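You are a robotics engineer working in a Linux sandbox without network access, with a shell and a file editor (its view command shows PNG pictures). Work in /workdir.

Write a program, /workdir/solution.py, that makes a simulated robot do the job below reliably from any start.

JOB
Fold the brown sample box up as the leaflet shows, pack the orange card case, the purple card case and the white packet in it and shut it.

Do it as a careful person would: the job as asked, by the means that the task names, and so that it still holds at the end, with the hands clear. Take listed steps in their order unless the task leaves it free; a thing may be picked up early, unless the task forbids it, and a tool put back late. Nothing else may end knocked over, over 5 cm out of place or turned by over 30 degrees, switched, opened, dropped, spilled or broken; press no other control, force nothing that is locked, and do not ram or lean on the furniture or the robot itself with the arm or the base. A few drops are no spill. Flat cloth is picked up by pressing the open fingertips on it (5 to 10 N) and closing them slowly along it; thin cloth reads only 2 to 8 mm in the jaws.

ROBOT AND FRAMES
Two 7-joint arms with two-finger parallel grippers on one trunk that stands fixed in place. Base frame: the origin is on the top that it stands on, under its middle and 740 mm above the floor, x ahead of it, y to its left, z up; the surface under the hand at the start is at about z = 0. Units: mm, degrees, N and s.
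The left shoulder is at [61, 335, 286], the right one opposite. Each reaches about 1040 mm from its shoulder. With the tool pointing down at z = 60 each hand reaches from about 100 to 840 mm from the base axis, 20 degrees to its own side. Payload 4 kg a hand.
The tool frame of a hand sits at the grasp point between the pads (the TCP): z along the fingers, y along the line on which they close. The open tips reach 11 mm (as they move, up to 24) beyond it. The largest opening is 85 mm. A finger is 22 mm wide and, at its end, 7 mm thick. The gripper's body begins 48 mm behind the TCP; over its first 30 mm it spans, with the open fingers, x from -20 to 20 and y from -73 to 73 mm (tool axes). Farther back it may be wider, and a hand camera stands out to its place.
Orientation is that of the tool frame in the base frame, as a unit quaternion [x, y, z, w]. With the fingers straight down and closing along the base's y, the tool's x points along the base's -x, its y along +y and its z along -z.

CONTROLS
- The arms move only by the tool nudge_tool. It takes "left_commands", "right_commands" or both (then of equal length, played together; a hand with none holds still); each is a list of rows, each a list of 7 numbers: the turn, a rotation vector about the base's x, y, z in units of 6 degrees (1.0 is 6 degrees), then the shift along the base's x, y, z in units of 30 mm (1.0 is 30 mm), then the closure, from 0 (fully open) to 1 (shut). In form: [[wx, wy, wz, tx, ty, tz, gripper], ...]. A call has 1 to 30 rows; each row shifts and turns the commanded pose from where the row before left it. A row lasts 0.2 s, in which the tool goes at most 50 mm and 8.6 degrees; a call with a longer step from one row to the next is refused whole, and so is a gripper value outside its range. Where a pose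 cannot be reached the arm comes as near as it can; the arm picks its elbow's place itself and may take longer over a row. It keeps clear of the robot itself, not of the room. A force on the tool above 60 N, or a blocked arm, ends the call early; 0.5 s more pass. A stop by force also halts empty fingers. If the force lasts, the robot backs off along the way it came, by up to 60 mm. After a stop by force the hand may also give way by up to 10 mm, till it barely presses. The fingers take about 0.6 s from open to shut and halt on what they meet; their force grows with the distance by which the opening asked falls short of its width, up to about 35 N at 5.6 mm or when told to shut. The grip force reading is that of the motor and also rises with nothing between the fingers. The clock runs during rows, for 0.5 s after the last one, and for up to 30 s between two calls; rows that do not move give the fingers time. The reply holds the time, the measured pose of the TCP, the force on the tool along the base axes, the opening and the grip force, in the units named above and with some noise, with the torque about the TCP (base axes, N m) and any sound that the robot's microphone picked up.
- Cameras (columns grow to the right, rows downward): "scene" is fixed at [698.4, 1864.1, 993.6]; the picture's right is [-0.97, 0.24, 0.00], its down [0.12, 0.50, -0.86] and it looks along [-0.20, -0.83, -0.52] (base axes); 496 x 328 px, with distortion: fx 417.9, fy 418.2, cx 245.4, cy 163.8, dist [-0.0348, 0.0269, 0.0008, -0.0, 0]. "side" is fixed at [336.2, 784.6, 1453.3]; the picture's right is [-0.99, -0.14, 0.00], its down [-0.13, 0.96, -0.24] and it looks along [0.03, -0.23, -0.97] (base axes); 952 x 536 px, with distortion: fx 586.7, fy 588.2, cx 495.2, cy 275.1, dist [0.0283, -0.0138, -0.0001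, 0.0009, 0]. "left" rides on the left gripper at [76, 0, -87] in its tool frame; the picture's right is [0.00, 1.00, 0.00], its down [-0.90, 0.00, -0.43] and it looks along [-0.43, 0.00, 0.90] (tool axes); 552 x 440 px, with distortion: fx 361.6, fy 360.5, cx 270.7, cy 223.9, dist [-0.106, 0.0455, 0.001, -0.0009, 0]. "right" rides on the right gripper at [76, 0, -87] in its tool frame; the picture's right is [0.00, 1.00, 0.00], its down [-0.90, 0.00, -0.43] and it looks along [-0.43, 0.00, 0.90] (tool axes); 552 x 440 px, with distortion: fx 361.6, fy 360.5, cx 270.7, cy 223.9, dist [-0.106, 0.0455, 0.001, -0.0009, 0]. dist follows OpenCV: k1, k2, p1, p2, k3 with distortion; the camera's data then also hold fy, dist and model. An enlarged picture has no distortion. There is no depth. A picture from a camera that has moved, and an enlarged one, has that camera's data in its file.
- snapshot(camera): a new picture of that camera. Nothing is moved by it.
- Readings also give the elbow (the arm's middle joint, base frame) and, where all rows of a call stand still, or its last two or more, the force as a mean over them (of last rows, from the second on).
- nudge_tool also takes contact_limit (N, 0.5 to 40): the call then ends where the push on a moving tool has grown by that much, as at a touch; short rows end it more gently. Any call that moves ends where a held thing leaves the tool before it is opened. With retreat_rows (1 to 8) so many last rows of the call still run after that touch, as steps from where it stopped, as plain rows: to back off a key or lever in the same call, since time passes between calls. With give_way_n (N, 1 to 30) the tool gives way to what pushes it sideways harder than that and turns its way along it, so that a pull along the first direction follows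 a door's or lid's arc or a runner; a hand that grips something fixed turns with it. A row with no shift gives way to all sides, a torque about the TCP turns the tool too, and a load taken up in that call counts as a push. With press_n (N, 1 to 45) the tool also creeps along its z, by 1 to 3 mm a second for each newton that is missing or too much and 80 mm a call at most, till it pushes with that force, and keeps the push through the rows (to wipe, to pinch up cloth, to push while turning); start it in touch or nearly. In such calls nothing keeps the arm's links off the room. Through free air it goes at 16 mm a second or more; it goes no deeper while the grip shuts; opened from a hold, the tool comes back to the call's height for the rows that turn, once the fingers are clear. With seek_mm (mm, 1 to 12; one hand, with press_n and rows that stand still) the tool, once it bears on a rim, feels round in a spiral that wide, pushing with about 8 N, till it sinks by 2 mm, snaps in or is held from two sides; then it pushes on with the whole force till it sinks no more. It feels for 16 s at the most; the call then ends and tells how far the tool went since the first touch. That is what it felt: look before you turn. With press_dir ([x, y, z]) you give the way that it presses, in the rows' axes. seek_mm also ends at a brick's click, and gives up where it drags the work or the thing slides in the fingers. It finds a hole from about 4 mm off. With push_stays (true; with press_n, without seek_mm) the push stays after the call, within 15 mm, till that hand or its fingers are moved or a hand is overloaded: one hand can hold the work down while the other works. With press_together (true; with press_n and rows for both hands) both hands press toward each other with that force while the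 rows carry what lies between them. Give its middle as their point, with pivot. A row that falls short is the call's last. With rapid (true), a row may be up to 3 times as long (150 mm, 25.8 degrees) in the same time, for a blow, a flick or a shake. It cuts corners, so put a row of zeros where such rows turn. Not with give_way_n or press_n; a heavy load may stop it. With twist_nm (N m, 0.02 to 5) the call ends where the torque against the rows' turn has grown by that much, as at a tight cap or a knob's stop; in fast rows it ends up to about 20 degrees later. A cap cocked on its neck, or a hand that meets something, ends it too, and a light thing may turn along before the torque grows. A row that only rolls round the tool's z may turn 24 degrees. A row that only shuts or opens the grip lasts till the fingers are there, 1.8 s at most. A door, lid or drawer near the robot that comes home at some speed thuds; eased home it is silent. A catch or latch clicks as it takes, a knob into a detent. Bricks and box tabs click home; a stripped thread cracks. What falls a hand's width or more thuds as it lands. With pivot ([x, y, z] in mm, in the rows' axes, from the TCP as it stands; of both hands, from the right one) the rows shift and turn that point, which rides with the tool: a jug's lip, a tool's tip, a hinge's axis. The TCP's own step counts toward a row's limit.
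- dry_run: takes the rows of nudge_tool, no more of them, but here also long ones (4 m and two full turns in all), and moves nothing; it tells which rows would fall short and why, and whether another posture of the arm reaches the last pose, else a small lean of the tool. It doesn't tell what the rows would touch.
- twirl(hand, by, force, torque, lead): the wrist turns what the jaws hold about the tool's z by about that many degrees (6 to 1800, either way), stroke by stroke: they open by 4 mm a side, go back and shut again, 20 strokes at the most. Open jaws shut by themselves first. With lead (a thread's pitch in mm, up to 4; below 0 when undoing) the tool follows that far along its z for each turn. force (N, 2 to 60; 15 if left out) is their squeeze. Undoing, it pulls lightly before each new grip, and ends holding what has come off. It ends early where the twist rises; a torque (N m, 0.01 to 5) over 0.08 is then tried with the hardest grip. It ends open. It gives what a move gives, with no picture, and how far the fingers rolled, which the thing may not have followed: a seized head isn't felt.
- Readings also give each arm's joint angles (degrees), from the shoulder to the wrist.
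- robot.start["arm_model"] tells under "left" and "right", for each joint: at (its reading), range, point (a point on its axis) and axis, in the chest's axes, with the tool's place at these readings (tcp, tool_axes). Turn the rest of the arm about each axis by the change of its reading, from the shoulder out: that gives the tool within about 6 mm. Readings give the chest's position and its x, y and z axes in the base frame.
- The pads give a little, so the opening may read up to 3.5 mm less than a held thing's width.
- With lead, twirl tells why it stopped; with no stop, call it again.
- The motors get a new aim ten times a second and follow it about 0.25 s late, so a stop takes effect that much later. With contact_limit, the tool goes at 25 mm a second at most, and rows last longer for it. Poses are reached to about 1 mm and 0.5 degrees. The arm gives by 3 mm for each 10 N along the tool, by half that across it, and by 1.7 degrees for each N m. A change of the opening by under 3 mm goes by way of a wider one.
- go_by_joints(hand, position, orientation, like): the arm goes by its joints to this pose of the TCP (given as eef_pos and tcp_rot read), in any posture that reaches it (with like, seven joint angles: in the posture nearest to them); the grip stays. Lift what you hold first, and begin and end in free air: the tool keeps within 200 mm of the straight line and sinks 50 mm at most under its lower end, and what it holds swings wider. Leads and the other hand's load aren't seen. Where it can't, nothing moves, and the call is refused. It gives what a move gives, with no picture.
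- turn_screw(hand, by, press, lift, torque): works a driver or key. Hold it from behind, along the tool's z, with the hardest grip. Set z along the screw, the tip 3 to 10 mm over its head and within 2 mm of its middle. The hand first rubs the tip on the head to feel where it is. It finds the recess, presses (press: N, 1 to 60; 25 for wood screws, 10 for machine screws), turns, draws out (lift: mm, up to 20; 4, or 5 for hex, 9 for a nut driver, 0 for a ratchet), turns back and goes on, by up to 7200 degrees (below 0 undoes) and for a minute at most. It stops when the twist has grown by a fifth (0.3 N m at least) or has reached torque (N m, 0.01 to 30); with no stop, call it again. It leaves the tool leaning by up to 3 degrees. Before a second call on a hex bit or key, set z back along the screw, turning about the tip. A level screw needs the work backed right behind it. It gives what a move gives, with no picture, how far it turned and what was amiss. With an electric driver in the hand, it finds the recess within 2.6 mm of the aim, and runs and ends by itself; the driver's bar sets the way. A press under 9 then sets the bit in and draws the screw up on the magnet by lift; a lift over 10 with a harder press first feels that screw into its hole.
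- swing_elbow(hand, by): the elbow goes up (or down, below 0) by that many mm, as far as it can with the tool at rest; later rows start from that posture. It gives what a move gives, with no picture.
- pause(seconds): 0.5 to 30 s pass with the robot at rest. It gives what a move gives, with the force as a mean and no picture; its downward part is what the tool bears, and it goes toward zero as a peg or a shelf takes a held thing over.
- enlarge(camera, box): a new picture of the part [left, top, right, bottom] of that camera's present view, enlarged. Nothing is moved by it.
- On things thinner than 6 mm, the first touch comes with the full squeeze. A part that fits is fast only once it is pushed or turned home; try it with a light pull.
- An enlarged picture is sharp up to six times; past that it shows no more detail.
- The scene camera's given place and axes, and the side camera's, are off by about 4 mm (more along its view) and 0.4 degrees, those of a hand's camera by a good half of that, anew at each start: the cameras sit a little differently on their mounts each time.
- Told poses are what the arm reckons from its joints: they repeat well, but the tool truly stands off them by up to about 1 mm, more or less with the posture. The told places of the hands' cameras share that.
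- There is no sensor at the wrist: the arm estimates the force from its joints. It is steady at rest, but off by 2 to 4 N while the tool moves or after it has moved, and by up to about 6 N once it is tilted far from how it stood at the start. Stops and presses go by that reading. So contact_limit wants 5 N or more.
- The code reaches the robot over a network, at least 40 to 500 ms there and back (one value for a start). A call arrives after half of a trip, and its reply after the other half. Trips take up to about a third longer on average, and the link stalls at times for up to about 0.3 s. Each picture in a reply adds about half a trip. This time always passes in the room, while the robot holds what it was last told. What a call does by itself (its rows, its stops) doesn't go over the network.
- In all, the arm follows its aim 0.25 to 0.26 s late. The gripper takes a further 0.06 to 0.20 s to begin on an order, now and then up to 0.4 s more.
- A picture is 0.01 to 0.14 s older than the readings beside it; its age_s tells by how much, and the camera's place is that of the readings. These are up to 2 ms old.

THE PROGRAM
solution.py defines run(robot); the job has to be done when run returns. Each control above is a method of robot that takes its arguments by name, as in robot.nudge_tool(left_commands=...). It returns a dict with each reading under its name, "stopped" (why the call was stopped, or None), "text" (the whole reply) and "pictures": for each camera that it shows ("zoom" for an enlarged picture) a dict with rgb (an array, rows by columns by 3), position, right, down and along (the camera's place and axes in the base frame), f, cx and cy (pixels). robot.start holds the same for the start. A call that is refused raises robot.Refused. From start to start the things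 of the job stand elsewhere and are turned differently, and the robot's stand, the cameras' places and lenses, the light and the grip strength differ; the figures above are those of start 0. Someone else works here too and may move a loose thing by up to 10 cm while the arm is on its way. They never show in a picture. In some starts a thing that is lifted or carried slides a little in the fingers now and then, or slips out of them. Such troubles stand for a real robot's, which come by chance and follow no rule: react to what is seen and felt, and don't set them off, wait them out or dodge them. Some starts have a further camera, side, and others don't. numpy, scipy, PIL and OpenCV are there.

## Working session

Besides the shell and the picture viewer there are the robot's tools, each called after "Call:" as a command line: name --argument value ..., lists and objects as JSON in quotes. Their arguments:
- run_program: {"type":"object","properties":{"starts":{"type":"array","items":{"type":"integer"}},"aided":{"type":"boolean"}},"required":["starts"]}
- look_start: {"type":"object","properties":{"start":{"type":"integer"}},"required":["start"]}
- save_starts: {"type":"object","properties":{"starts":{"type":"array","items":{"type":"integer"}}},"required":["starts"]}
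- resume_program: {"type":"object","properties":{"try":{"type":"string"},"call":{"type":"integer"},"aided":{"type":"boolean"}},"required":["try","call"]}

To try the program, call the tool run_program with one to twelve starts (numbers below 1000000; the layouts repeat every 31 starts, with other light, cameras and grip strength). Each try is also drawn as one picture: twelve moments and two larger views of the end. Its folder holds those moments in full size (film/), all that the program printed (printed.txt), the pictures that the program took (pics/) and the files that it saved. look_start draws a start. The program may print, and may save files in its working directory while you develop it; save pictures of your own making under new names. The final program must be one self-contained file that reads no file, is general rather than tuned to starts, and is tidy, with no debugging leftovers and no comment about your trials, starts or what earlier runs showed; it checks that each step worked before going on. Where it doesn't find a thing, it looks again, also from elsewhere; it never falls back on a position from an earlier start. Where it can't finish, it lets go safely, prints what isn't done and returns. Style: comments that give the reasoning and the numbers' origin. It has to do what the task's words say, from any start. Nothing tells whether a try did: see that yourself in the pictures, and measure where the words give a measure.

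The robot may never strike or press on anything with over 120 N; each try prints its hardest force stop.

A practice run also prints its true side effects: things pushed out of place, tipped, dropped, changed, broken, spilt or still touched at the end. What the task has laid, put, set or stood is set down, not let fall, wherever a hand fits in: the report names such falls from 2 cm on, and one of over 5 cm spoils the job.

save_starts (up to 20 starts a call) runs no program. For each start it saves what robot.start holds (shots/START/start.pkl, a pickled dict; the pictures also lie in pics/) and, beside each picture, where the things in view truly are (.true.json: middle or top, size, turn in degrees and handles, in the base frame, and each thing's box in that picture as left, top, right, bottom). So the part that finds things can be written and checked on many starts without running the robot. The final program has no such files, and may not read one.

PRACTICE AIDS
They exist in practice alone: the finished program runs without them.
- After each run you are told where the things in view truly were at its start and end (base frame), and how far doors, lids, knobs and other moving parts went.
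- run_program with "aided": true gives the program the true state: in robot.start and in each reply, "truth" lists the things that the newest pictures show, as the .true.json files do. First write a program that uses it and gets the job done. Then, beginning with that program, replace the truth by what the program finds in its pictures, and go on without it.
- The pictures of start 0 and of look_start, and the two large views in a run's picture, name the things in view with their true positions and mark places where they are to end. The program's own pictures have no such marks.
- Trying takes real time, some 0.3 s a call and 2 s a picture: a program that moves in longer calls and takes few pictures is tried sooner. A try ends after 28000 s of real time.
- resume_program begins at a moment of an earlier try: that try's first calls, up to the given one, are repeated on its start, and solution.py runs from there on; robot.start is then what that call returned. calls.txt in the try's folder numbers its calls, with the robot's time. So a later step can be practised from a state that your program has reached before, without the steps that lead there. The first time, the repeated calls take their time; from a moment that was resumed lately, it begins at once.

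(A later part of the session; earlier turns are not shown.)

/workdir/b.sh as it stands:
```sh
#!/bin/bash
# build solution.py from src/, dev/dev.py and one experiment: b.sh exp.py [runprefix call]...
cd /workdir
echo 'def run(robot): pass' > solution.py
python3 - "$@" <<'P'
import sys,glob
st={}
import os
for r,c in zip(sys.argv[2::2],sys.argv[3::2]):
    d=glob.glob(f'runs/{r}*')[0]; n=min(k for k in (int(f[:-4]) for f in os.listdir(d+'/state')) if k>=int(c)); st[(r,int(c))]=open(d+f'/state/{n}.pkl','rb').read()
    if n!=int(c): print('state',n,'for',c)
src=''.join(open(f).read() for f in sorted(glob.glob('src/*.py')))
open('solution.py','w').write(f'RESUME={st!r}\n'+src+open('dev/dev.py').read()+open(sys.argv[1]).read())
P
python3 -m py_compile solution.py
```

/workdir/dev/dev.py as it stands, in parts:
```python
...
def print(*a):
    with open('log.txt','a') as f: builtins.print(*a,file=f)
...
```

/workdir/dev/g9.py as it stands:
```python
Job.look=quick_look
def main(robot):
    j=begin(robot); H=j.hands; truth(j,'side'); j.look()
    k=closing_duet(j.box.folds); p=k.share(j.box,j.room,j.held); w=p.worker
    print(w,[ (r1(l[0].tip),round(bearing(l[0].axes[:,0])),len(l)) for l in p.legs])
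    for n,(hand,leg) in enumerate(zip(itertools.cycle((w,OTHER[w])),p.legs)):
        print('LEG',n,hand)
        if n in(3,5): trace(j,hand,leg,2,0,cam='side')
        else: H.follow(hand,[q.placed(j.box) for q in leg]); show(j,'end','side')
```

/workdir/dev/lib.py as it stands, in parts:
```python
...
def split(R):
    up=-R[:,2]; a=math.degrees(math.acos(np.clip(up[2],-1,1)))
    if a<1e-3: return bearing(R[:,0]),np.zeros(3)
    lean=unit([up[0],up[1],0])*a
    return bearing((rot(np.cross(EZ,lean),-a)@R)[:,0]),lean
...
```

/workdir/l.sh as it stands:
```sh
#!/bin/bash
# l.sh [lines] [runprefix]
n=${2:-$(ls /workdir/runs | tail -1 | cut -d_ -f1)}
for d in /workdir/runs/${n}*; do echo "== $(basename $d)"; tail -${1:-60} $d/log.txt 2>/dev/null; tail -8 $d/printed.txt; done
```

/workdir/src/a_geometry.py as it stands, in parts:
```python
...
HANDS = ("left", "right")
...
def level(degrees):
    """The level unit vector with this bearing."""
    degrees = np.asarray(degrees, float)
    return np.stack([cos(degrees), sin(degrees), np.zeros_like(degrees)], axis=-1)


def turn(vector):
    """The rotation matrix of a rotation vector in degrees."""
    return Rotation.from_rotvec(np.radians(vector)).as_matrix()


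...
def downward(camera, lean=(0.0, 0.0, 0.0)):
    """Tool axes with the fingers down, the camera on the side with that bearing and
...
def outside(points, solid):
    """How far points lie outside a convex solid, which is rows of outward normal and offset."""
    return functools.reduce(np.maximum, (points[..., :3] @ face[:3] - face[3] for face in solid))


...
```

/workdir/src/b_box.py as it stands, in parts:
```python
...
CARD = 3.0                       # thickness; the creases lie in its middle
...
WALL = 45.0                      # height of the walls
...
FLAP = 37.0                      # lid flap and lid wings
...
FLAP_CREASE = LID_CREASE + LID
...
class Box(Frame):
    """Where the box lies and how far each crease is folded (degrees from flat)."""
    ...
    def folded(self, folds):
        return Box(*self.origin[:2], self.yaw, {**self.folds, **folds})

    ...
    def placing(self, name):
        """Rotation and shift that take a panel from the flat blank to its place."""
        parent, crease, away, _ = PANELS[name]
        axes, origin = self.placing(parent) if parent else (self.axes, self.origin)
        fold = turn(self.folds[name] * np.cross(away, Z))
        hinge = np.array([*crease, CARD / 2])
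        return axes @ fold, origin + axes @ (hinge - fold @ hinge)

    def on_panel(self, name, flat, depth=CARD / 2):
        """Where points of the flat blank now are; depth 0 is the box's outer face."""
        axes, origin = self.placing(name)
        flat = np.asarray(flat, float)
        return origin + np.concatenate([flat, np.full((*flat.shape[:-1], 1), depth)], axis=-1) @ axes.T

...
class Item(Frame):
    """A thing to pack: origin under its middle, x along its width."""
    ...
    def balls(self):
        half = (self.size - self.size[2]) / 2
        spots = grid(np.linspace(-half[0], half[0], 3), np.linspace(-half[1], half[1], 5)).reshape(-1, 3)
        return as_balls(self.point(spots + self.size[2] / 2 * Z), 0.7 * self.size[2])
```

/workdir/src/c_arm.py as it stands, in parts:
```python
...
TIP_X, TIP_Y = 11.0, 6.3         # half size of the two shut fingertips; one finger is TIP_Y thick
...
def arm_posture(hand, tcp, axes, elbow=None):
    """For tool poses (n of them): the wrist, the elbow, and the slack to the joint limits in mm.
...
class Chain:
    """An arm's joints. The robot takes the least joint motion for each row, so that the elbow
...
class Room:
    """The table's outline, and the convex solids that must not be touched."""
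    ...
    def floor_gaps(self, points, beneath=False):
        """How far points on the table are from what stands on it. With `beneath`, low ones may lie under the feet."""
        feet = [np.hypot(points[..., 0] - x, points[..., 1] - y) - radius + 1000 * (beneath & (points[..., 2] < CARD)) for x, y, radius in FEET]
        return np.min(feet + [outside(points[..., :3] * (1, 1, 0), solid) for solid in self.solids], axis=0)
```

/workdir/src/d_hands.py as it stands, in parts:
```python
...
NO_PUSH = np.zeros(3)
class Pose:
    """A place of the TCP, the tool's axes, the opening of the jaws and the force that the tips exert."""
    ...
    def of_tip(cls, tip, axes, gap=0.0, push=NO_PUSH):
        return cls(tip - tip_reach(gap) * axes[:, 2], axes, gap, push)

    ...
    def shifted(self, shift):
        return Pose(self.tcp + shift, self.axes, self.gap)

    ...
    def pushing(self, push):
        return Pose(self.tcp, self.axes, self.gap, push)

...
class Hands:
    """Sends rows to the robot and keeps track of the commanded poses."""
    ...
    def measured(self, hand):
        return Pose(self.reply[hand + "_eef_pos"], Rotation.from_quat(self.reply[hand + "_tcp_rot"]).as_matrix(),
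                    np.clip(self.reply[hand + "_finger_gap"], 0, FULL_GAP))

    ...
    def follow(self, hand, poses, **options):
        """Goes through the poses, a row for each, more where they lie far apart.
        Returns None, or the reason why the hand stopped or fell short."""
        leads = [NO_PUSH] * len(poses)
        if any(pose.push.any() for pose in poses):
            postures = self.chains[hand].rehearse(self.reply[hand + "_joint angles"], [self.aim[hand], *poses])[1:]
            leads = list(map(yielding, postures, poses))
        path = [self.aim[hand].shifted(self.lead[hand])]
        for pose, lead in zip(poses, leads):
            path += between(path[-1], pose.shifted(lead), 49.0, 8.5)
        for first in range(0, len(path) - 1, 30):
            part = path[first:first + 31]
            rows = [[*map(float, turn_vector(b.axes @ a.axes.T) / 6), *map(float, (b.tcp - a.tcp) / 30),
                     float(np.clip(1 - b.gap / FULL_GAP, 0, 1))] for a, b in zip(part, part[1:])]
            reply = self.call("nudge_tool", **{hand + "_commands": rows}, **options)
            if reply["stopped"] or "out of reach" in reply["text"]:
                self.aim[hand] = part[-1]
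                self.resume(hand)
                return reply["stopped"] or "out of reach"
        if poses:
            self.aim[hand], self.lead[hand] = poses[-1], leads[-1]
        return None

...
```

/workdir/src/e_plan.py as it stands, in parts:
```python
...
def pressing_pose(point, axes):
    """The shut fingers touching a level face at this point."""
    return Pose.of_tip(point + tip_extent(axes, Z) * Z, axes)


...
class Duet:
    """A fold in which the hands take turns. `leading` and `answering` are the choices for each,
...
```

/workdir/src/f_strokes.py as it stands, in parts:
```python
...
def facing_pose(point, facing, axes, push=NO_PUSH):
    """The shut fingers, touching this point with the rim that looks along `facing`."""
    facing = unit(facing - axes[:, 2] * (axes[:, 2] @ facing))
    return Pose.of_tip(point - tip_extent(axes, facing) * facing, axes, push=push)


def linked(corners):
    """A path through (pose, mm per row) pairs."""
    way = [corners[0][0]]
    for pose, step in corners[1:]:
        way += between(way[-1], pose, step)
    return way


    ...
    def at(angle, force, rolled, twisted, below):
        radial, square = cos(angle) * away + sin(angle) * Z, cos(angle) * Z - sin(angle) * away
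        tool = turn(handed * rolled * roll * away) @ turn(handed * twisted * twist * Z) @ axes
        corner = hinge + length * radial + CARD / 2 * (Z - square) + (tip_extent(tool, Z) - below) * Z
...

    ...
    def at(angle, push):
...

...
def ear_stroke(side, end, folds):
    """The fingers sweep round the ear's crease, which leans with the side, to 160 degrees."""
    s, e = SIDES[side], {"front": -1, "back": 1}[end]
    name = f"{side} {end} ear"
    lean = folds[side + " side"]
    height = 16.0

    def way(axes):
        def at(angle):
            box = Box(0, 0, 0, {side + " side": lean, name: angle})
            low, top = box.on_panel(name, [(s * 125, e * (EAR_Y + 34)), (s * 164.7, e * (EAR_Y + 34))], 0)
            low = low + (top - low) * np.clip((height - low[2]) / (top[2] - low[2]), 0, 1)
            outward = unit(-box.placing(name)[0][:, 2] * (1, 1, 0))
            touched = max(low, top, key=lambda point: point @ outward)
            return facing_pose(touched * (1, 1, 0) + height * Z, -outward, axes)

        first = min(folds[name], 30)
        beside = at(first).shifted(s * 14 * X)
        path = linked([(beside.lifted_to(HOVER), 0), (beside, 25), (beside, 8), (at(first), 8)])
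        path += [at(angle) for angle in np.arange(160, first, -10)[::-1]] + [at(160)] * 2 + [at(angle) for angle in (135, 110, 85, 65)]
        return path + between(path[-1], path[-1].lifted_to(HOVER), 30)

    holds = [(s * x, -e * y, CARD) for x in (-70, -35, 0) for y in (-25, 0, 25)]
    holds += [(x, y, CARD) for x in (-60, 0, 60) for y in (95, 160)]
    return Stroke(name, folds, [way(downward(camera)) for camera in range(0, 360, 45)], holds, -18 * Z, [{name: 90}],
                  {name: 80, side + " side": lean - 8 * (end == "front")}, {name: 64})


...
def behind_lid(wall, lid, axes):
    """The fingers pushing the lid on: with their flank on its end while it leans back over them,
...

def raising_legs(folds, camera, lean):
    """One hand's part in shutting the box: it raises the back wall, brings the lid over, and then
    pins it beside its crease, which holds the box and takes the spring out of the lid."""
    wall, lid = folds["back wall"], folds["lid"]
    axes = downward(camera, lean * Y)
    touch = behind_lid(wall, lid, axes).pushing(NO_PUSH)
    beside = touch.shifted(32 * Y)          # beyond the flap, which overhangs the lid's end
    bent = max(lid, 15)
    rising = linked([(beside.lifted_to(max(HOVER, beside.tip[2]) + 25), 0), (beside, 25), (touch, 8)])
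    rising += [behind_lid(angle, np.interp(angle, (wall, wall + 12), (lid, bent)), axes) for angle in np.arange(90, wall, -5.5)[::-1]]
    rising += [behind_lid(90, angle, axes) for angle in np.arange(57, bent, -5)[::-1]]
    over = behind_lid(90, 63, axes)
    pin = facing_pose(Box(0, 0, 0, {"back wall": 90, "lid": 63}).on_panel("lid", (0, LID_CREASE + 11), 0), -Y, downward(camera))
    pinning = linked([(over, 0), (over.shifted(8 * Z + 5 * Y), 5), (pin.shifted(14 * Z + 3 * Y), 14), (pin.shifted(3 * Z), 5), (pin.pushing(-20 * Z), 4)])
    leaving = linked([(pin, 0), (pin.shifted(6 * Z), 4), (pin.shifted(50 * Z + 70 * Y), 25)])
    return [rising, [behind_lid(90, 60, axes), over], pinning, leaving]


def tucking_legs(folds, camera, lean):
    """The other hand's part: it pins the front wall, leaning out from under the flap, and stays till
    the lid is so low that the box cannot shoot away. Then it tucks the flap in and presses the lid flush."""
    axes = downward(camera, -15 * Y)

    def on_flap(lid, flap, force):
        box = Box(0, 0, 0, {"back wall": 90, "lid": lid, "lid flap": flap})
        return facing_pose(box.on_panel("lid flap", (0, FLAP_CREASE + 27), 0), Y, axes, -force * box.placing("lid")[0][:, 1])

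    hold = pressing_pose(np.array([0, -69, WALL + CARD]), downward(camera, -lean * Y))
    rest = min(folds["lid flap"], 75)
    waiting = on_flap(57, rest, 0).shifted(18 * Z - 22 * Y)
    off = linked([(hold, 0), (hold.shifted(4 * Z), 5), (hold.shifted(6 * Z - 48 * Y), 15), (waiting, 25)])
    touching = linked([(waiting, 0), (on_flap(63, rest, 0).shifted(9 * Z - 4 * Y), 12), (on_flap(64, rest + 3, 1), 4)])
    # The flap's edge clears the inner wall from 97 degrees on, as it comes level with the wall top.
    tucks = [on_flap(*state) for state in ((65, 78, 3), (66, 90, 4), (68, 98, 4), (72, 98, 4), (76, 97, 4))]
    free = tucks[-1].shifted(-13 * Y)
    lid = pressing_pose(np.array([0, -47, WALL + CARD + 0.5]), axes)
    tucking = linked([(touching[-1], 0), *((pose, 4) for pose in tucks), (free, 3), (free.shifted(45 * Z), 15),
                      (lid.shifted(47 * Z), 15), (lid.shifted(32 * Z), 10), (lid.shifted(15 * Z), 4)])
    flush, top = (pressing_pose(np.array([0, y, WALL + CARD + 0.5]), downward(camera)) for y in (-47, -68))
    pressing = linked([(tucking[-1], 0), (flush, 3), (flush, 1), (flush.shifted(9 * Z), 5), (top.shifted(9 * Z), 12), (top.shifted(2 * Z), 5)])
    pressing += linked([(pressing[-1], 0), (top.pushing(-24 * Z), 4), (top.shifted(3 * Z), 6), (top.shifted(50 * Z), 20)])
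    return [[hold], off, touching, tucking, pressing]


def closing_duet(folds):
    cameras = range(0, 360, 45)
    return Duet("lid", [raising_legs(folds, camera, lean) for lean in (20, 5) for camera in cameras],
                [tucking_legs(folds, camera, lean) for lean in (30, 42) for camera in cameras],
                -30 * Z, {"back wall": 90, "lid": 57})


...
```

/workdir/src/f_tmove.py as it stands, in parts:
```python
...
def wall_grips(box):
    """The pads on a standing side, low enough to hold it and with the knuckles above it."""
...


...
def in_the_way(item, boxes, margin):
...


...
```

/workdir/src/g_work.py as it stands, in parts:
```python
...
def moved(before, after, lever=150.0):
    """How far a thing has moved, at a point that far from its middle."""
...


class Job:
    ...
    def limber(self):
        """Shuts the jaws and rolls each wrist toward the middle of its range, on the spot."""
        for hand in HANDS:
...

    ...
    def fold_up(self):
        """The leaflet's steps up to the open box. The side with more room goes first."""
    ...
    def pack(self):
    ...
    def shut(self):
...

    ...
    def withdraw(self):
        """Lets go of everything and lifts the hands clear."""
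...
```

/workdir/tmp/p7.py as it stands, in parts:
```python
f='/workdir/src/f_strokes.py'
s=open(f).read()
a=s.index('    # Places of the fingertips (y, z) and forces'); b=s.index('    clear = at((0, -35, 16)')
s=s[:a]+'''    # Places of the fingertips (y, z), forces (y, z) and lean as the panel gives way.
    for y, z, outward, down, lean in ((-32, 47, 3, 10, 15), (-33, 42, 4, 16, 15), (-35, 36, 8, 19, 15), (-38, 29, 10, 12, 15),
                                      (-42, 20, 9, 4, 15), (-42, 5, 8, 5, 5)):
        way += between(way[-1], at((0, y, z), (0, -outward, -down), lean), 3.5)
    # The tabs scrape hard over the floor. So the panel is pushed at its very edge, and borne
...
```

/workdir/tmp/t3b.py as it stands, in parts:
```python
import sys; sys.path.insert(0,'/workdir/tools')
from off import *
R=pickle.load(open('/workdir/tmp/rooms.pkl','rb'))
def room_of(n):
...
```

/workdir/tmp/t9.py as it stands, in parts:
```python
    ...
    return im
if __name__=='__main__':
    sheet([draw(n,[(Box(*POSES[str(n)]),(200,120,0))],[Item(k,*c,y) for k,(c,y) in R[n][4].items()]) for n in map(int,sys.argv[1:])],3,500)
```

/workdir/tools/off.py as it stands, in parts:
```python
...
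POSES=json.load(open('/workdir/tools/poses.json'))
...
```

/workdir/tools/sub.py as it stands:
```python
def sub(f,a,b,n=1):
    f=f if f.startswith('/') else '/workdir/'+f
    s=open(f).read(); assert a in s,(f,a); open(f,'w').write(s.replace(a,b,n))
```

View /workdir/tmp/m.png

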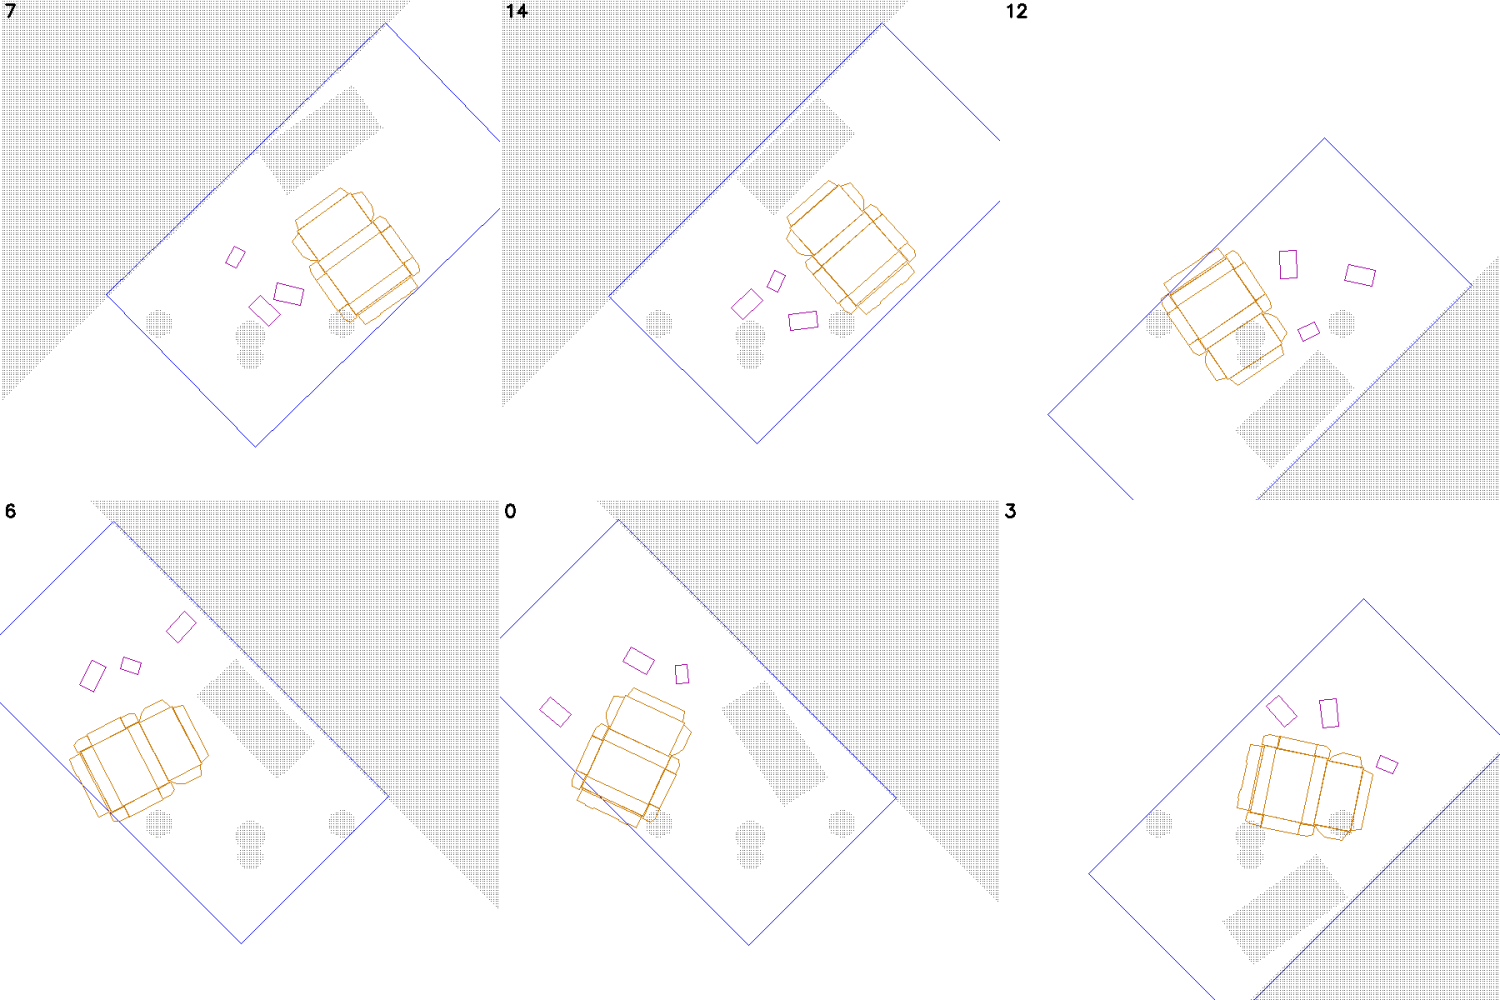

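```bash
cd /workdir && cat tmp/t3b.py && cat > tools/sim.py <<'E'
# kinematic rehearsal of the whole job without the robot: python3 sim.py [-v] [-s seed] n...
import sys; sys.path.insert(0,'/workdir/tmp'); sys.path.insert(0,'/workdir/tools')
import os; os.environ['OMP_NUM_THREADS']=os.environ['OPENBLAS_NUM_THREADS']='1'
import t3b
from t3b import *
import off, traceback
off.yielding=lambda posture,pose: NO_PUSH
def rehearse(self,angles,poses):
    el=arm_posture(self.hand,np.array([p.tcp for p in poses]),np.array([p.axes for p in poses]))[1]
    return [([e]*7,None) for e in el]
Chain.rehearse=rehearse
class Kin(FakeRobot):
    def __init__(s,n):
        super().__init__(n); s.r={k:v for k,v in s.start.items() if k.startswith(HANDS)}; s.t=0; s.job=None; s.width=dict.fromkeys(HANDS,0); s.calls=0
    def out(s): s.calls+=1; return {**s.r,'stopped':None,'text':''}
    def swing_elbow(s,hand,by): return s.out()
    def nudge_tool(s,**k):
        for h in HANDS:
            for row in k.get(h+'_commands',[]):
                p=np.array(s.r[h+'_eef_pos'])+30*np.array(row[3:6]); A=turn(6*np.array(row[:3]))@Rotation.from_quat(s.r[h+'_tcp_rot']).as_matrix(); g=85*(1-row[6])
                if g>s.width[h]: s.width[h]=0
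                if g<s.r[h+'_finger_gap']:
                    for it in s.job.items.values():
                        if np.linalg.norm(it.origin-p)<35 and g<40<s.r[h+'_finger_gap']: s.width[h]=np.abs(A[:,1]@it.axes)@it.size
                s.r.update({h+'_eef_pos':p,h+'_tcp_rot':Rotation.from_matrix(A).as_quat(),h+'_finger_gap':max(g,s.width[h]),h+'_elbow':arm_posture(h,p[None],A[None])[1][0]}); s.t+=.2
        s.t+=.9
        return s.out()
Hands.force=lambda s,h: -s.aim[h].push
def r1(v): return np.round(v).astype(int).tolist()
LOG=[]
def talk(cls,name,fmt,after=None):
    f=getattr(cls,name)
    def g(j,*a,**k):
        if fmt: LOG.append(fmt(j,*a,**k))
        r=f(j,*a,**k)
        if after: LOG.append(after(j,r,*a,**k))
        return r
    setattr(cls,name,g)
talk(Job,'prepare',None,lambda j,p,u:f'{"".join(w[0] for w in u.name.split())}{p.score:.0f}')
talk(Job,'slide',lambda j,s:f'|{s.hand[0]}{r1(s.target.origin[:2])}y{s.target.yaw:.0f}')
talk(Job,'carry',lambda j,n,h,g,t:f'{h[0]}:{n[0]}'+('IN' if t.origin[2] else f'{r1(j.items[n].origin[:2])}>{r1(t.origin[:2])}'))
def simulate(n,seed=0,verbose=False):
    rng=np.random.default_rng(seed*100+n); r=Kin(n); j=r.job=Job(r); t0=time.process_time(); LOG.clear()
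    for h in HANDS: j.hands.chains[h].hand=h
    j.room=room_of(n); j.box=Box(*POSES[str(n)]); j.items={k:Item(k,*c,y) for k,(c,y) in R[n][4].items()}; j.hands.clicks=2
    if seed: j.room=Room(j.room.table+np.c_[np.zeros((4,3)),rng.normal(0,5,4)],[s+np.c_[np.zeros((len(s),3)),s[:,:3]@(*rng.normal(0,8,2),0)] for s in j.room.solids]); j.box=j.box.at(*j.box.origin[:2]+rng.normal(0,1.5,2),j.box.yaw+rng.normal(0,.4))
    looks=[0]; last=[j.box]; when=rng.integers(1,8) if seed else -1
    def look(expected=(),**k):
        looks[0]+=1; r.t+=1.5
        if not wall_grips(j.box) and not expected and moved(last[0],j.box)>3: j.box=j.box.at(*(last[0].origin*.35+j.box.origin*.65)[:2],j.box.yaw)
        if looks[0]==when:
            name=list(j.items)[rng.integers(len(j.items))]; it=j.items[name]
            for _ in range(50):
                new=Item(name,*(it.origin+rng.uniform(40,100)*level(rng.uniform(0,360)))[:2],it.yaw+rng.uniform(-30,30))
                if not in_the_way(new,[j.box],5) and j.room.floor_gaps(new.balls()).min()>25 and outside(new.origin,j.room.table)<-70 and all(np.linalg.norm(o.origin-new.origin)>115 for o in j.items.values() if o is not it):
                    j.items[name]=new; LOG.append(f'!{name[0]}'); break
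        j.box=last[0]=j.box.folded(dict(expected))
    j.look=look; res='ok'
    try: j.limber(); j.fold_up(); j.pack(); j.shut(); j.withdraw()
    except Exception as e:
        res='FAIL '+repr(e)+' '+'>'.join(f.name for f in traceback.extract_tb(e.__traceback__)[1:] if f.name!='g')
        if not isinstance(e,Trouble): traceback.print_exc()
    print(f'{n}/{seed} {res} t{r.t:.0f} looks {looks[0]} cpu {time.process_time()-t0:.0f}',*(LOG if verbose or res!='ok' else [f'slides {sum(l[0]=="|" for l in LOG)} parks {sum(">" in l for l in LOG)}']),flush=True)
    return j
if __name__=='__main__':
    import argparse,multiprocessing
    p=argparse.ArgumentParser(); p.add_argument('-v',action='store_true'); p.add_argument('-s',type=int,default=0); p.add_argument('n',type=int,nargs='*'); a=p.parse_args()
    def one(n): simulate(n,a.s,a.v)
    with multiprocessing.get_context('fork').Pool(2) as P: P.map(one,a.n or range(31),1)
E
python3 - <<'E'
import sys; sys.path.insert(0,'tools')
from sub import sub
f='src/f_strokes.py'
sub(f,'''    """The other hand's part: it pins the front wall, leaning out from under the flap, and stays till
    the lid is so low that the box cannot shoot away. Then it tucks the flap in and presses the lid flush."""
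    axes = downward(camera, -15 * Y)

    def on_flap(lid, flap, force):
        box = Box(0, 0, 0, {"back wall": 90, "lid": lid, "lid flap": flap})
        return facing_pose(box.on_panel("lid flap", (0, FLAP_CREASE + 27), 0), Y, axes, -force * box.placing("lid")[0][:, 1])

    hold = pressing_pose(np.array([0, -69, WALL + CARD]), downward(camera, -lean * Y))
    rest = min(folds["lid flap"], 75)
    waiting = on_flap(57, rest, 0).shifted(18 * Z - 22 * Y)
    off = linked([(hold, 0), (hold.shifted(4 * Z), 5), (hold.shifted(6 * Z - 48 * Y), 15), (waiting, 25)])
    touching = linked([(waiting, 0), (on_flap(63, rest, 0).shifted(9 * Z - 4 * Y), 12), (on_flap(64, rest + 3, 1), 4)])
    # The flap's edge clears the inner wall from 97 degrees on, as it comes level with the wall top.
    tucks = [on_flap(*state) for state in ((65, 78, 3), (66, 90, 4), (68, 98, 4), (72, 98, 4), (76, 97, 4))]
    free = tucks[-1].shifted(-13 * Y)
    lid = pressing_pose(np.array([0, -47, WALL + CARD + 0.5]), axes)
''','''    """The other hand's part: it pins the front wall, leaning out from under the flap, and stays till
    the lid is so low that the box cannot shoot away. Then it tucks the flap in and presses the lid flush."""
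    def on_flap(lid, flap, force):
        """Pushed on its face, a flap that is little bent slips away and the lid goes down instead.
        So the fingers' end first pushes on its edge, nearly in line with the lid."""
        box = Box(0, 0, 0, {"back wall": 90, "lid": lid, "lid flap": flap})
        slope = lid + flap - 90
        leaning = np.interp(slope, (48, 76), (lean, 15))
        axes, push = downward(camera, -leaning * Y), -force * box.placing("lid")[0][:, 1]
        edge, face = box.on_panel("lid flap", [(0, FLAP_CREASE + FLAP), (0, FLAP_CREASE + FLAP - TIP_X)], 0)
        return Pose.of_tip(edge, axes, push=push) if slope < leaning else facing_pose(face, Y, axes, push)

    hold = pressing_pose(np.array([0, -69, WALL + CARD]), downward(camera, -lean * Y))
    low, rest = lowered(folds), min(folds["lid flap"], 75)
    waiting = on_flap(low - 6, rest, 0).shifted(16 * Z - 20 * Y)
    off = linked([(hold, 0), (hold.shifted(4 * Z), 5), (hold.shifted(6 * Z - 55 * Y), 15), (waiting, 25)])
    touching = linked([(waiting, 0), (on_flap(low, rest, 0).shifted(8 * Z - 8 * Y), 12), (on_flap(low + 0.5, rest + 4, 2), 4)])
    # The flap's edge clears the inner wall from 97 degrees on, as it comes level with the wall top.
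    tucks = [on_flap(np.interp(flap, (60, 98), (low + 0.5, max(low + 1, 68))), flap, 4) for flap in np.arange(98, rest + 6, -8)[::-1]]
    tucks += [on_flap(72, 98, 4), on_flap(76, 97, 4)]
    free = tucks[-1].shifted(-13 * Y)
    lid = pressing_pose(np.array([0, -47, WALL + CARD + 0.5]), free.axes)
''')
sub(f,'''def raising_legs(folds, camera, lean):''','''def lowered(folds):
    """The lid's angle at which the flap is taken in hand; it is lower already on a second try."""
    return np.clip(folds["lid"], 63, 70)


def raising_legs(folds, camera, lean):''')
sub(f,'''    over = behind_lid(90, 63, axes)
    pin = facing_pose(Box(0, 0, 0, {"back wall": 90, "lid": 63}).on_panel''','''    low = lowered(folds)
    over = behind_lid(90, low, axes)
    pin = facing_pose(Box(0, 0, 0, {"back wall": 90, "lid": low}).on_panel''')
sub(f,'''[behind_lid(90, 60, axes), over]''','''[behind_lid(90, low - 3, axes), over]''')
sub(f,'''    cameras = range(0, 360, 45)
    return Duet("lid", [raising_legs(folds, camera, lean) for lean in (20, 5) for camera in cameras],
                [tucking_legs(folds, camera, lean) for lean in (30, 42) for camera in cameras],''','''    return Duet("lid", [raising_legs(folds, camera, lean) for lean in (20, 5) for camera in range(0, 360, 45)],
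                [tucking_legs(folds, camera, 42) for camera in (45, 90, 135, -45, -90, -135)],''')
sub(f,'''holds, -18 * Z, [{name: 90}],''','''holds, -28 * Z, [{name: 90}],''')
E
./b.sh dev/g9.py 070_start3 176
```

```text
import sys; sys.path.insert(0,'/workdir/tools')
from off import *
R=pickle.load(open('/workdir/tmp/rooms.pkl','rb'))
def room_of(n):
    T,wall,leaf,_,it=R[n]
    return Room(T,[-wall[None]+(0,0,0,10),leaf])
```

Call:
resume_program --try "070_start3" --call 176 --aided true

```text
start 3: the program ran to its end; ended at 540 s after 39 calls; force stops 0; side effects: samples flap is still touched; picture: runs/074_start3/film.png
truly, at the start (base frame, mm): brown sample box middle [197.0, -139.0, 2.0], turned 168.0 degrees; orange card case middle [466.0, -113.0, 9.0], turned 131.0 degrees; brown sample box inside top [197.0, -141.0, 3.0], turned 168.0 degrees; purple card case middle [458.0, -284.0, 9.0], turned -84.0 degrees; white packet middle [272.0, -491.0, 10.0], turned 158.0 degrees; brown sample box left front ear middle [358.0, -74.0, 2.0], turned to -0.0 degrees (shut 90.0, open 0.0); brown sample box left side middle [339.0, -169.0, 2.0], turned to 0.0 degrees (shut 90.0, open 0.0); brown sample box left lid wing middle [290.0, -349.0, 2.0], turned to 0.0 degrees (shut 90.0, open 0.0); brown sample box inner wall middle [228.0, 3.0, 2.0], turned to -0.0 degrees (shut 90.0, open 0.0); brown sample box wall top middle [222.0, -21.0, 2.0], turned to -0.0 degrees (shut 90.0, open 0.0)
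truly, at the end (base frame, mm): brown sample box middle [393.0, -143.0, 2.0], turned 86.0 degrees; orange card case middle [387.0, -205.0, 12.0], turned 86.0 degrees; brown sample box inside top [391.0, -143.0, 3.0], turned 86.0 degrees; purple card case middle [394.0, -80.0, 12.0], turned -94.0 degrees; white packet middle [387.0, -141.0, 13.0], turned -94.0 degrees; brown sample box lid flap middle [457.0, -147.0, 97.0], turned to 27.5 degrees (shut 90.0, open 0.0); brown sample box wall top middle [461.0, -147.0, 47.0], turned to 88.0 degrees (shut 90.0, open 0.0); brown sample box lid middle [378.0, -142.0, 73.0], turned to 72.4 degrees (shut 90.0, open 0.0); brown sample box inner wall middle [457.0, -147.0, 25.0], turned to 91.1 degrees (shut 90.0, open 0.0); brown sample box front wall middle [464.0, -148.0, 24.0], turned to 89.3 degrees (shut 90.0, open 0.0); brown sample box back wall middle [319.0, -138.0, 24.0], turned to 84.4 degrees (shut 90.0, open 0.0); brown sample box left front ear middle [455.0, -241.0, 25.0], turned to 89.6 degrees (shut 90.0, open 0.0); brown sample box right lid wing middle [395.0, -25.0, 58.0], turned to 88.1 degrees (shut 90.0, open 0.0); brown sample box left lid wing middle [380.0, -260.0, 58.0], turned to 88.0 degrees (shut 90.0, open 0.0); brown sample box left back ear middle [318.0, -235.0, 24.0], turned to 89.1 degrees (shut 90.0, open 0.0); brown sample box right back ear middle [330.0, -43.0, 24.0], turned to 89.1 degrees (shut 90.0, open 0.0)
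truly, parts that move: brown sample box left front ear turns from 90 (shut) to 0 (open) degrees: -0 at the start, -0 to 90 on the way, 89.6 at the end; brown sample box left side turns from 90 (shut) to 0 (open) degrees: 0 at the start, 0 to 90 on the way, 89 at the end; brown sample box left lid wing turns from 90 (shut) to 0 (open) degrees: 0 at the start, 0 to 88 on the way, 88 at the end; brown sample box inner wall turns from 90 (shut) to 0 (open) degrees: -0 at the start, -0 to 94.4 on the way, 91.1 at the end; brown sample box wall top turns from 90 (shut) to 0 (open) degrees: -0 at the start, -0 to 88 on the way, 88 at the end; brown sample box front wall turns from 90 (shut) to 0 (open) degrees: 90.5 at the start, 89.3 to 90.5 on the way, 89.3 at the end; brown sample box lid flap turns from 90 (shut) to 0 (open) degrees: 53.4 at the start, 27.5 to 56.1 on the way, 27.5 at the end; brown sample box lid turns from 90 (shut) to 0 (open) degrees: -0 at the start, -0 to 88.2 on the way, 72.4 at the end
```

```bash
cd /workdir && ./l.sh 60 | cut -c1-200
```

```text
== 074_start3
resume ('070_start3', 176)
left [([0, 288, 100], -137, 33), ([0, -69, 55], -90, 9), ([0, 23, 79], -137, 2), ([0, -95, 123], -90, 8), ([0, 21, 75], -137, 15), ([0, -80, 88], -90, 37), ([0, 75, 53], -135, 7), ([0, -47, 66], -90, 
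LEG 0 left
[180] end t=500 box [394.0, -143.7] y86.5 FW=90 WT=85 IW=94 BW=90 LID=58 FL=53 LFE=90 LBE=90 LW=88 RBE=90 RW=88 | l [0.3, 21.4, 81.5] f[0, 2, 7] | r [-0.9, -72.3, 46.0] f[0, -9, 19]
LEG 1 right
[182] end t=502 box [392.6, -143.6] y86.5 FW=89 WT=85 IW=94 BW=90 LID=58 FL=53 LBE=90 LW=88 RS=89 RBE=90 RW=88 | l [0.9, 22.4, 80.5] f[0, 1, 6] | r [0.5, -94.6, 123.8] f[-1, -3, -1]
LEG 2 left
[184] end t=504 box [392.6, -143.6] y86.5 FW=89 WT=85 IW=94 BW=90 LID=64 FL=53 LBE=90 LW=88 RS=89 RBE=90 RW=88 | l [1.0, 20.2, 74.1] f[0, 1, 7] | r [0.5, -94.9, 123.7] f[-1, -3, 0]
LEG 3 right
[185] ready t=504 box [392.6, -143.6] y86.5 FW=89 WT=85 IW=94 BW=90 LID=64 FL=53 LBE=90 LW=88 RS=89 RBE=90 RW=88 | l [1.0, 20.2, 74.1] f[0, 1, 7] | r [0.5, -94.9, 123.7] f[-1, -3, 0]
[186] 2 aim [0.0, -93.1, 115.6] p[0, 0, 0] lead 0  d[-0.3, 1.5] 0.0  | r [-0.4, -92.1, 116.2] f[0, -4, 0]
[187] 4 aim [0.0, -88.8, 99.8] p[0, 0, 0] lead 0  d[-0.4, 1.5] -0.0 LFE=90 RS=0 | r [-0.1, -88.2, 100.5] f[-1, -2, 2]
[188] 6 aim [0.0, -84.4, 94.0] p[0, 1, 0] lead 1  d[-0.4, 1.5] -0.0  | r [-0.2, -83.4, 93.9] f[-2, -3, 1]
[189] 8 aim [0.0, -80.0, 88.1] p[0, 2, -1] lead 1  d[-0.4, 1.5] -0.0 FL=56 | r [0.5, -78.1, 87.6] f[-1, -4, 3]
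LEG 4 left
[191] end t=512 box [392.7, -143.7] y86.4 FW=89 WT=85 IW=94 BW=90 LID=66 FL=54 LFE=90 LBE=90 LW=88 RBE=90 RW=88 | l [0.8, 74.0, 50.8] f[-1, -1, 20] | r [0.5, -78.1, 88.0] f[-1, -3, 2]
LEG 5 right
[192] ready t=512 box [392.7, -143.7] y86.4 FW=89 WT=85 IW=94 BW=90 LID=66 FL=54 LFE=90 LBE=90 LW=88 RBE=90 RW=88 | l [0.8, 74.0, 50.8] f[-1, -1, 20] | r [0.5, -78.1, 88.0] f[-1, -3, 2]
[193] 2 aim [0.0, -79.2, 86.0] p[0, 2, -1] lead 2  d[-0.4, 1.5] -0.0  | r [0.1, -77.2, 85.9] f[-1, -3, 1]
[194] 4 aim [-0.0, -77.5, 81.6] p[0, 4, -2] lead 3  d[-0.0, 1.5] -0.0 LID=70 | r [0.2, -75.0, 80.4] f[0, -4, 3]
[195] 6 aim [-0.0, -75.6, 76.5] p[0, 4, -2] lead 3  d[-0.0, 1.5] -0.0 LID=72 | r [0.7, -72.8, 75.7] f[1, -3, 2]
[196] 8 aim [0.0, -74.4, 73.2] p[0, 4, -2] lead 3  d[-0.0, 1.5] -0.0 LID=75 | r [0.3, -70.9, 72.4] f[-1, -4, 1]
[197] 10 aim [-0.0, -72.6, 70.6] p[0, 4, -2] lead 3  d[-0.0, 1.5] -0.0 BW=89 LID=79 | r [0.2, -69.3, 69.4] f[-2, -2, 1]
[198] 12 aim [0.0, -70.2, 68.6] p[0, 4, -1] lead 3  d[-0.0, 1.5] -0.0 BW=88 LID=82 | r [0.3, -67.0, 68.1] f[-1, -2, 3]
[199] 14 aim [0.0, -71.1, 62.5] p[0, 4, -1] lead 3  d[-0.0, 1.5] -0.0 LID=85 FL=52 | r [0.2, -68.2, 61.2] f[-3, -3, 3]
[200] 16 aim [0.0, -72.0, 56.3] p[0, 4, -1] lead 3  d[-0.0, 1.5] -0.0 LID=87 FL=41 | r [0.6, -68.7, 56.6] f[-2, -2, 6]
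[201] 18 aim [0.0, -72.8, 50.2] p[0, 4, -1] lead 3  d[-0.0, 1.5] -0.0 LID=88 FL=28 | r [0.5, -69.2, 52.9] f[-3, -2, 11]
[202] 20 aim [0.0, -77.2, 50.2] p[0, 3, -1] lead 2  d[-0.0, 1.5] -0.0 FL=30 | r [0.7, -75.3, 51.1] f[-2, 0, 6]
[203] 22 aim [0.0, -81.5, 50.2] p[0, 1, 0] lead 1  d[-0.0, 1.5] -0.0 LID=87 FL=40 | r [-0.0, -80.2, 49.9] f[-2, 0, 2]
[204] 24 aim [0.0, -85.8, 50.2] p[0, 0, 0] lead 0  d[-0.0, 1.5] -0.0  | r [0.2, -85.4, 50.6] f[-2, -1, 2]
[205] 26 aim [0.0, -85.8, 80.2] p[0, 0, 0] lead 0  d[-0.0, 1.5] -0.0  | r [0.4, -85.8, 80.8] f[-1, -3, 0]
[206] 28 aim [0.0, -72.9, 96.3] p[0, 0, 0] lead 0  d[-0.0, 1.5] -0.0  | r [0.3, -73.0, 97.3] f[0, -3, 1]
[207] 30 aim [0.0, -47.0, 98.3] p[0, 0, 0] lead 0  d[-0.0, 1.5] -0.0  | r [0.3, -47.0, 99.0] f[-1, -1, 2]
[208] 32 aim [0.0, -47.0, 83.3] p[0, 0, 0] lead 0  d[-0.0, 1.5] -0.0  | r [0.3, -46.3, 83.7] f[0, -1, 3]
[209] 34 aim [0.0, -47.0, 76.5] p[0, 0, 0] lead 0  d[-0.0, 1.5] -0.0  | r [0.2, -46.9, 76.9] f[0, -1, 2]
[210] 36 aim [0.0, -47.0, 69.7] p[0, 0, 0] lead 0  d[-0.0, 1.5] -0.0  | r [0.1, -47.2, 70.6] f[0, -1, 3]
[211] 38 aim [0.0, -47.0, 66.3] p[0, 0, 0] lead 0  d[-0.0, 1.5] -0.0  | r [0.2, -47.3, 67.2] f[-1, -1, 2]
LEG 6 left
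[213] end t=534 box [392.8, -143.2] y86.3 FW=89 WT=85 IW=94 BW=88 LID=85 FL=41 LS=89 LFE=90 LW=88 RS=89 RW=88 | l [0.2, 144.3, 102.9] f[0, -1, 0] | r [0.2, -47.2, 67.1] f[0, -1, 3]
LEG 7 right
[215] end t=540 box [392.7, -143.3] y86.4 FW=89 WT=88 IW=91 BW=84 LID=72 FL=28 LFE=90 LBE=89 LW=88 RBE=89 RW=88 | l [0.1, 144.3, 102.2] f[0, 0, 1] | r [0.1, -67.6, 99.3] f[-2, -1, 2]
```

```bash
cd /workdir && python3 - <<'E'
import sys; sys.path.insert(0,'tools')
from sub import sub
f='src/f_strokes.py'
sub(f,'LID_CREASE + 11), 0)','LID_CREASE + 7), 0)')
sub(f,'(pin.pushing(-20 * Z), 4)','(pin.pushing(-14 * Z), 4)')
sub(f,'''pins it beside its crease, which holds the box and takes the spring out of the lid."""''','''pins it close to its crease. That holds the box and leaves the lid enough spring to back the flap."""''')
E
./b.sh dev/g9.py 070_start3 176
```

```text
(no output)
```

Call:
resume_program --try "070_start3" --call 176 --aided true

```text
start 3: the program ran to its end; ended at 536 s after 39 calls; force stops 1, the hardest at 65 N; side effects: samples lid is still touched; picture: runs/075_start3/film.png
truly, at the start (base frame, mm): brown sample box middle [197.0, -139.0, 2.0], turned 168.0 degrees; orange card case middle [466.0, -113.0, 9.0], turned 131.0 degrees; brown sample box inside top [197.0, -141.0, 3.0], turned 168.0 degrees; purple card case middle [458.0, -284.0, 9.0], turned -84.0 degrees; white packet middle [272.0, -491.0, 10.0], turned 158.0 degrees; brown sample box left front ear middle [358.0, -74.0, 2.0], turned to -0.0 degrees (shut 90.0, open 0.0); brown sample box left side middle [339.0, -169.0, 2.0], turned to 0.0 degrees (shut 90.0, open 0.0); brown sample box left lid wing middle [290.0, -349.0, 2.0], turned to 0.0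 degrees (shut 90.0, open 0.0); brown sample box inner wall middle [228.0, 3.0, 2.0], turned to -0.0 degrees (shut 90.0, open 0.0); brown sample box wall top middle [222.0, -21.0, 2.0], turned to -0.0 degrees (shut 90.0, open 0.0)
truly, at the end (base frame, mm): brown sample box middle [394.0, -143.0, 2.0], turned 86.0 degrees; orange card case middle [388.0, -205.0, 12.0], turned 86.0 degrees; brown sample box inside top [392.0, -143.0, 3.0], turned 86.0 degrees; purple card case middle [396.0, -80.0, 12.0], turned -94.0 degrees; white packet middle [388.0, -141.0, 13.0], turned -94.0 degrees; brown sample box lid flap middle [452.0, -147.0, 63.0], turned to 88.2 degrees (shut 90.0, open 0.0); brown sample box wall top middle [462.0, -148.0, 46.0], turned to 95.0 degrees (shut 90.0, open 0.0); brown sample box lid middle [383.0, -142.0, 64.0], turned to 79.4 degrees (shut 90.0, open 0.0); brown sample box inner wall middle [459.0, -147.0, 24.0], turned to 84.1 degrees (shut 90.0, open 0.0); brown sample box front wall middle [466.0, -148.0, 24.0], turned to 89.3 degrees (shut 90.0, open 0.0); brown sample box back wall middle [321.0, -138.0, 24.0], turned to 85.6 degrees (shut 90.0, open 0.0); brown sample box left front ear middle [456.0, -240.0, 24.0], turned to 89.6 degrees (shut 90.0, open 0.0); brown sample box left lid wing middle [383.0, -260.0, 48.0], turned to 87.9 degrees (shut 90.0, open 0.0); brown sample box right lid wing middle [398.0, -26.0, 48.0], turned to 87.9 degrees (shut 90.0, open 0.0); brown sample box left side middle [386.0, -265.0, 24.0], turned to 89.8 degrees (shut 90.0, open 0.0); brown sample box right side middle [402.0, -22.0, 24.0], turned to 89.8 degrees (shut 90.0, open 0.0)
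truly, parts that move: brown sample box left front ear turns from 90 (shut) to 0 (open) degrees: -0 at the start, -0 to 90 on the way, 89.6 at the end; brown sample box left side turns from 90 (shut) to 0 (open) degrees: 0 at the start, 0 to 90 on the way, 89.8 at the end; brown sample box left lid wing turns from 90 (shut) to 0 (open) degrees: 0 at the start, 0 to 88 on the way, 87.9 at the end; brown sample box inner wall turns from 90 (shut) to 0 (open) degrees: -0 at the start, -0 to 94.2 on the way, 84.1 at the end; brown sample box wall top turns from 90 (shut) to 0 (open) degrees: -0 at the start, -0 to 95 on the way, 95 at the end; brown sample box front wall turns from 90 (shut) to 0 (open) degrees: 90.5 at the start, 89.2 to 90.5 on the way, 89.3 at the end; brown sample box lid flap turns from 90 (shut) to 0 (open) degrees: 53.4 at the start, 53.3 to 89.5 on the way, 88.2 at the end; brown sample box lid turns from 90 (shut) to 0 (open) degrees: -0 at the start, -0 to 79.5 on the way, 79.4 at the end
```

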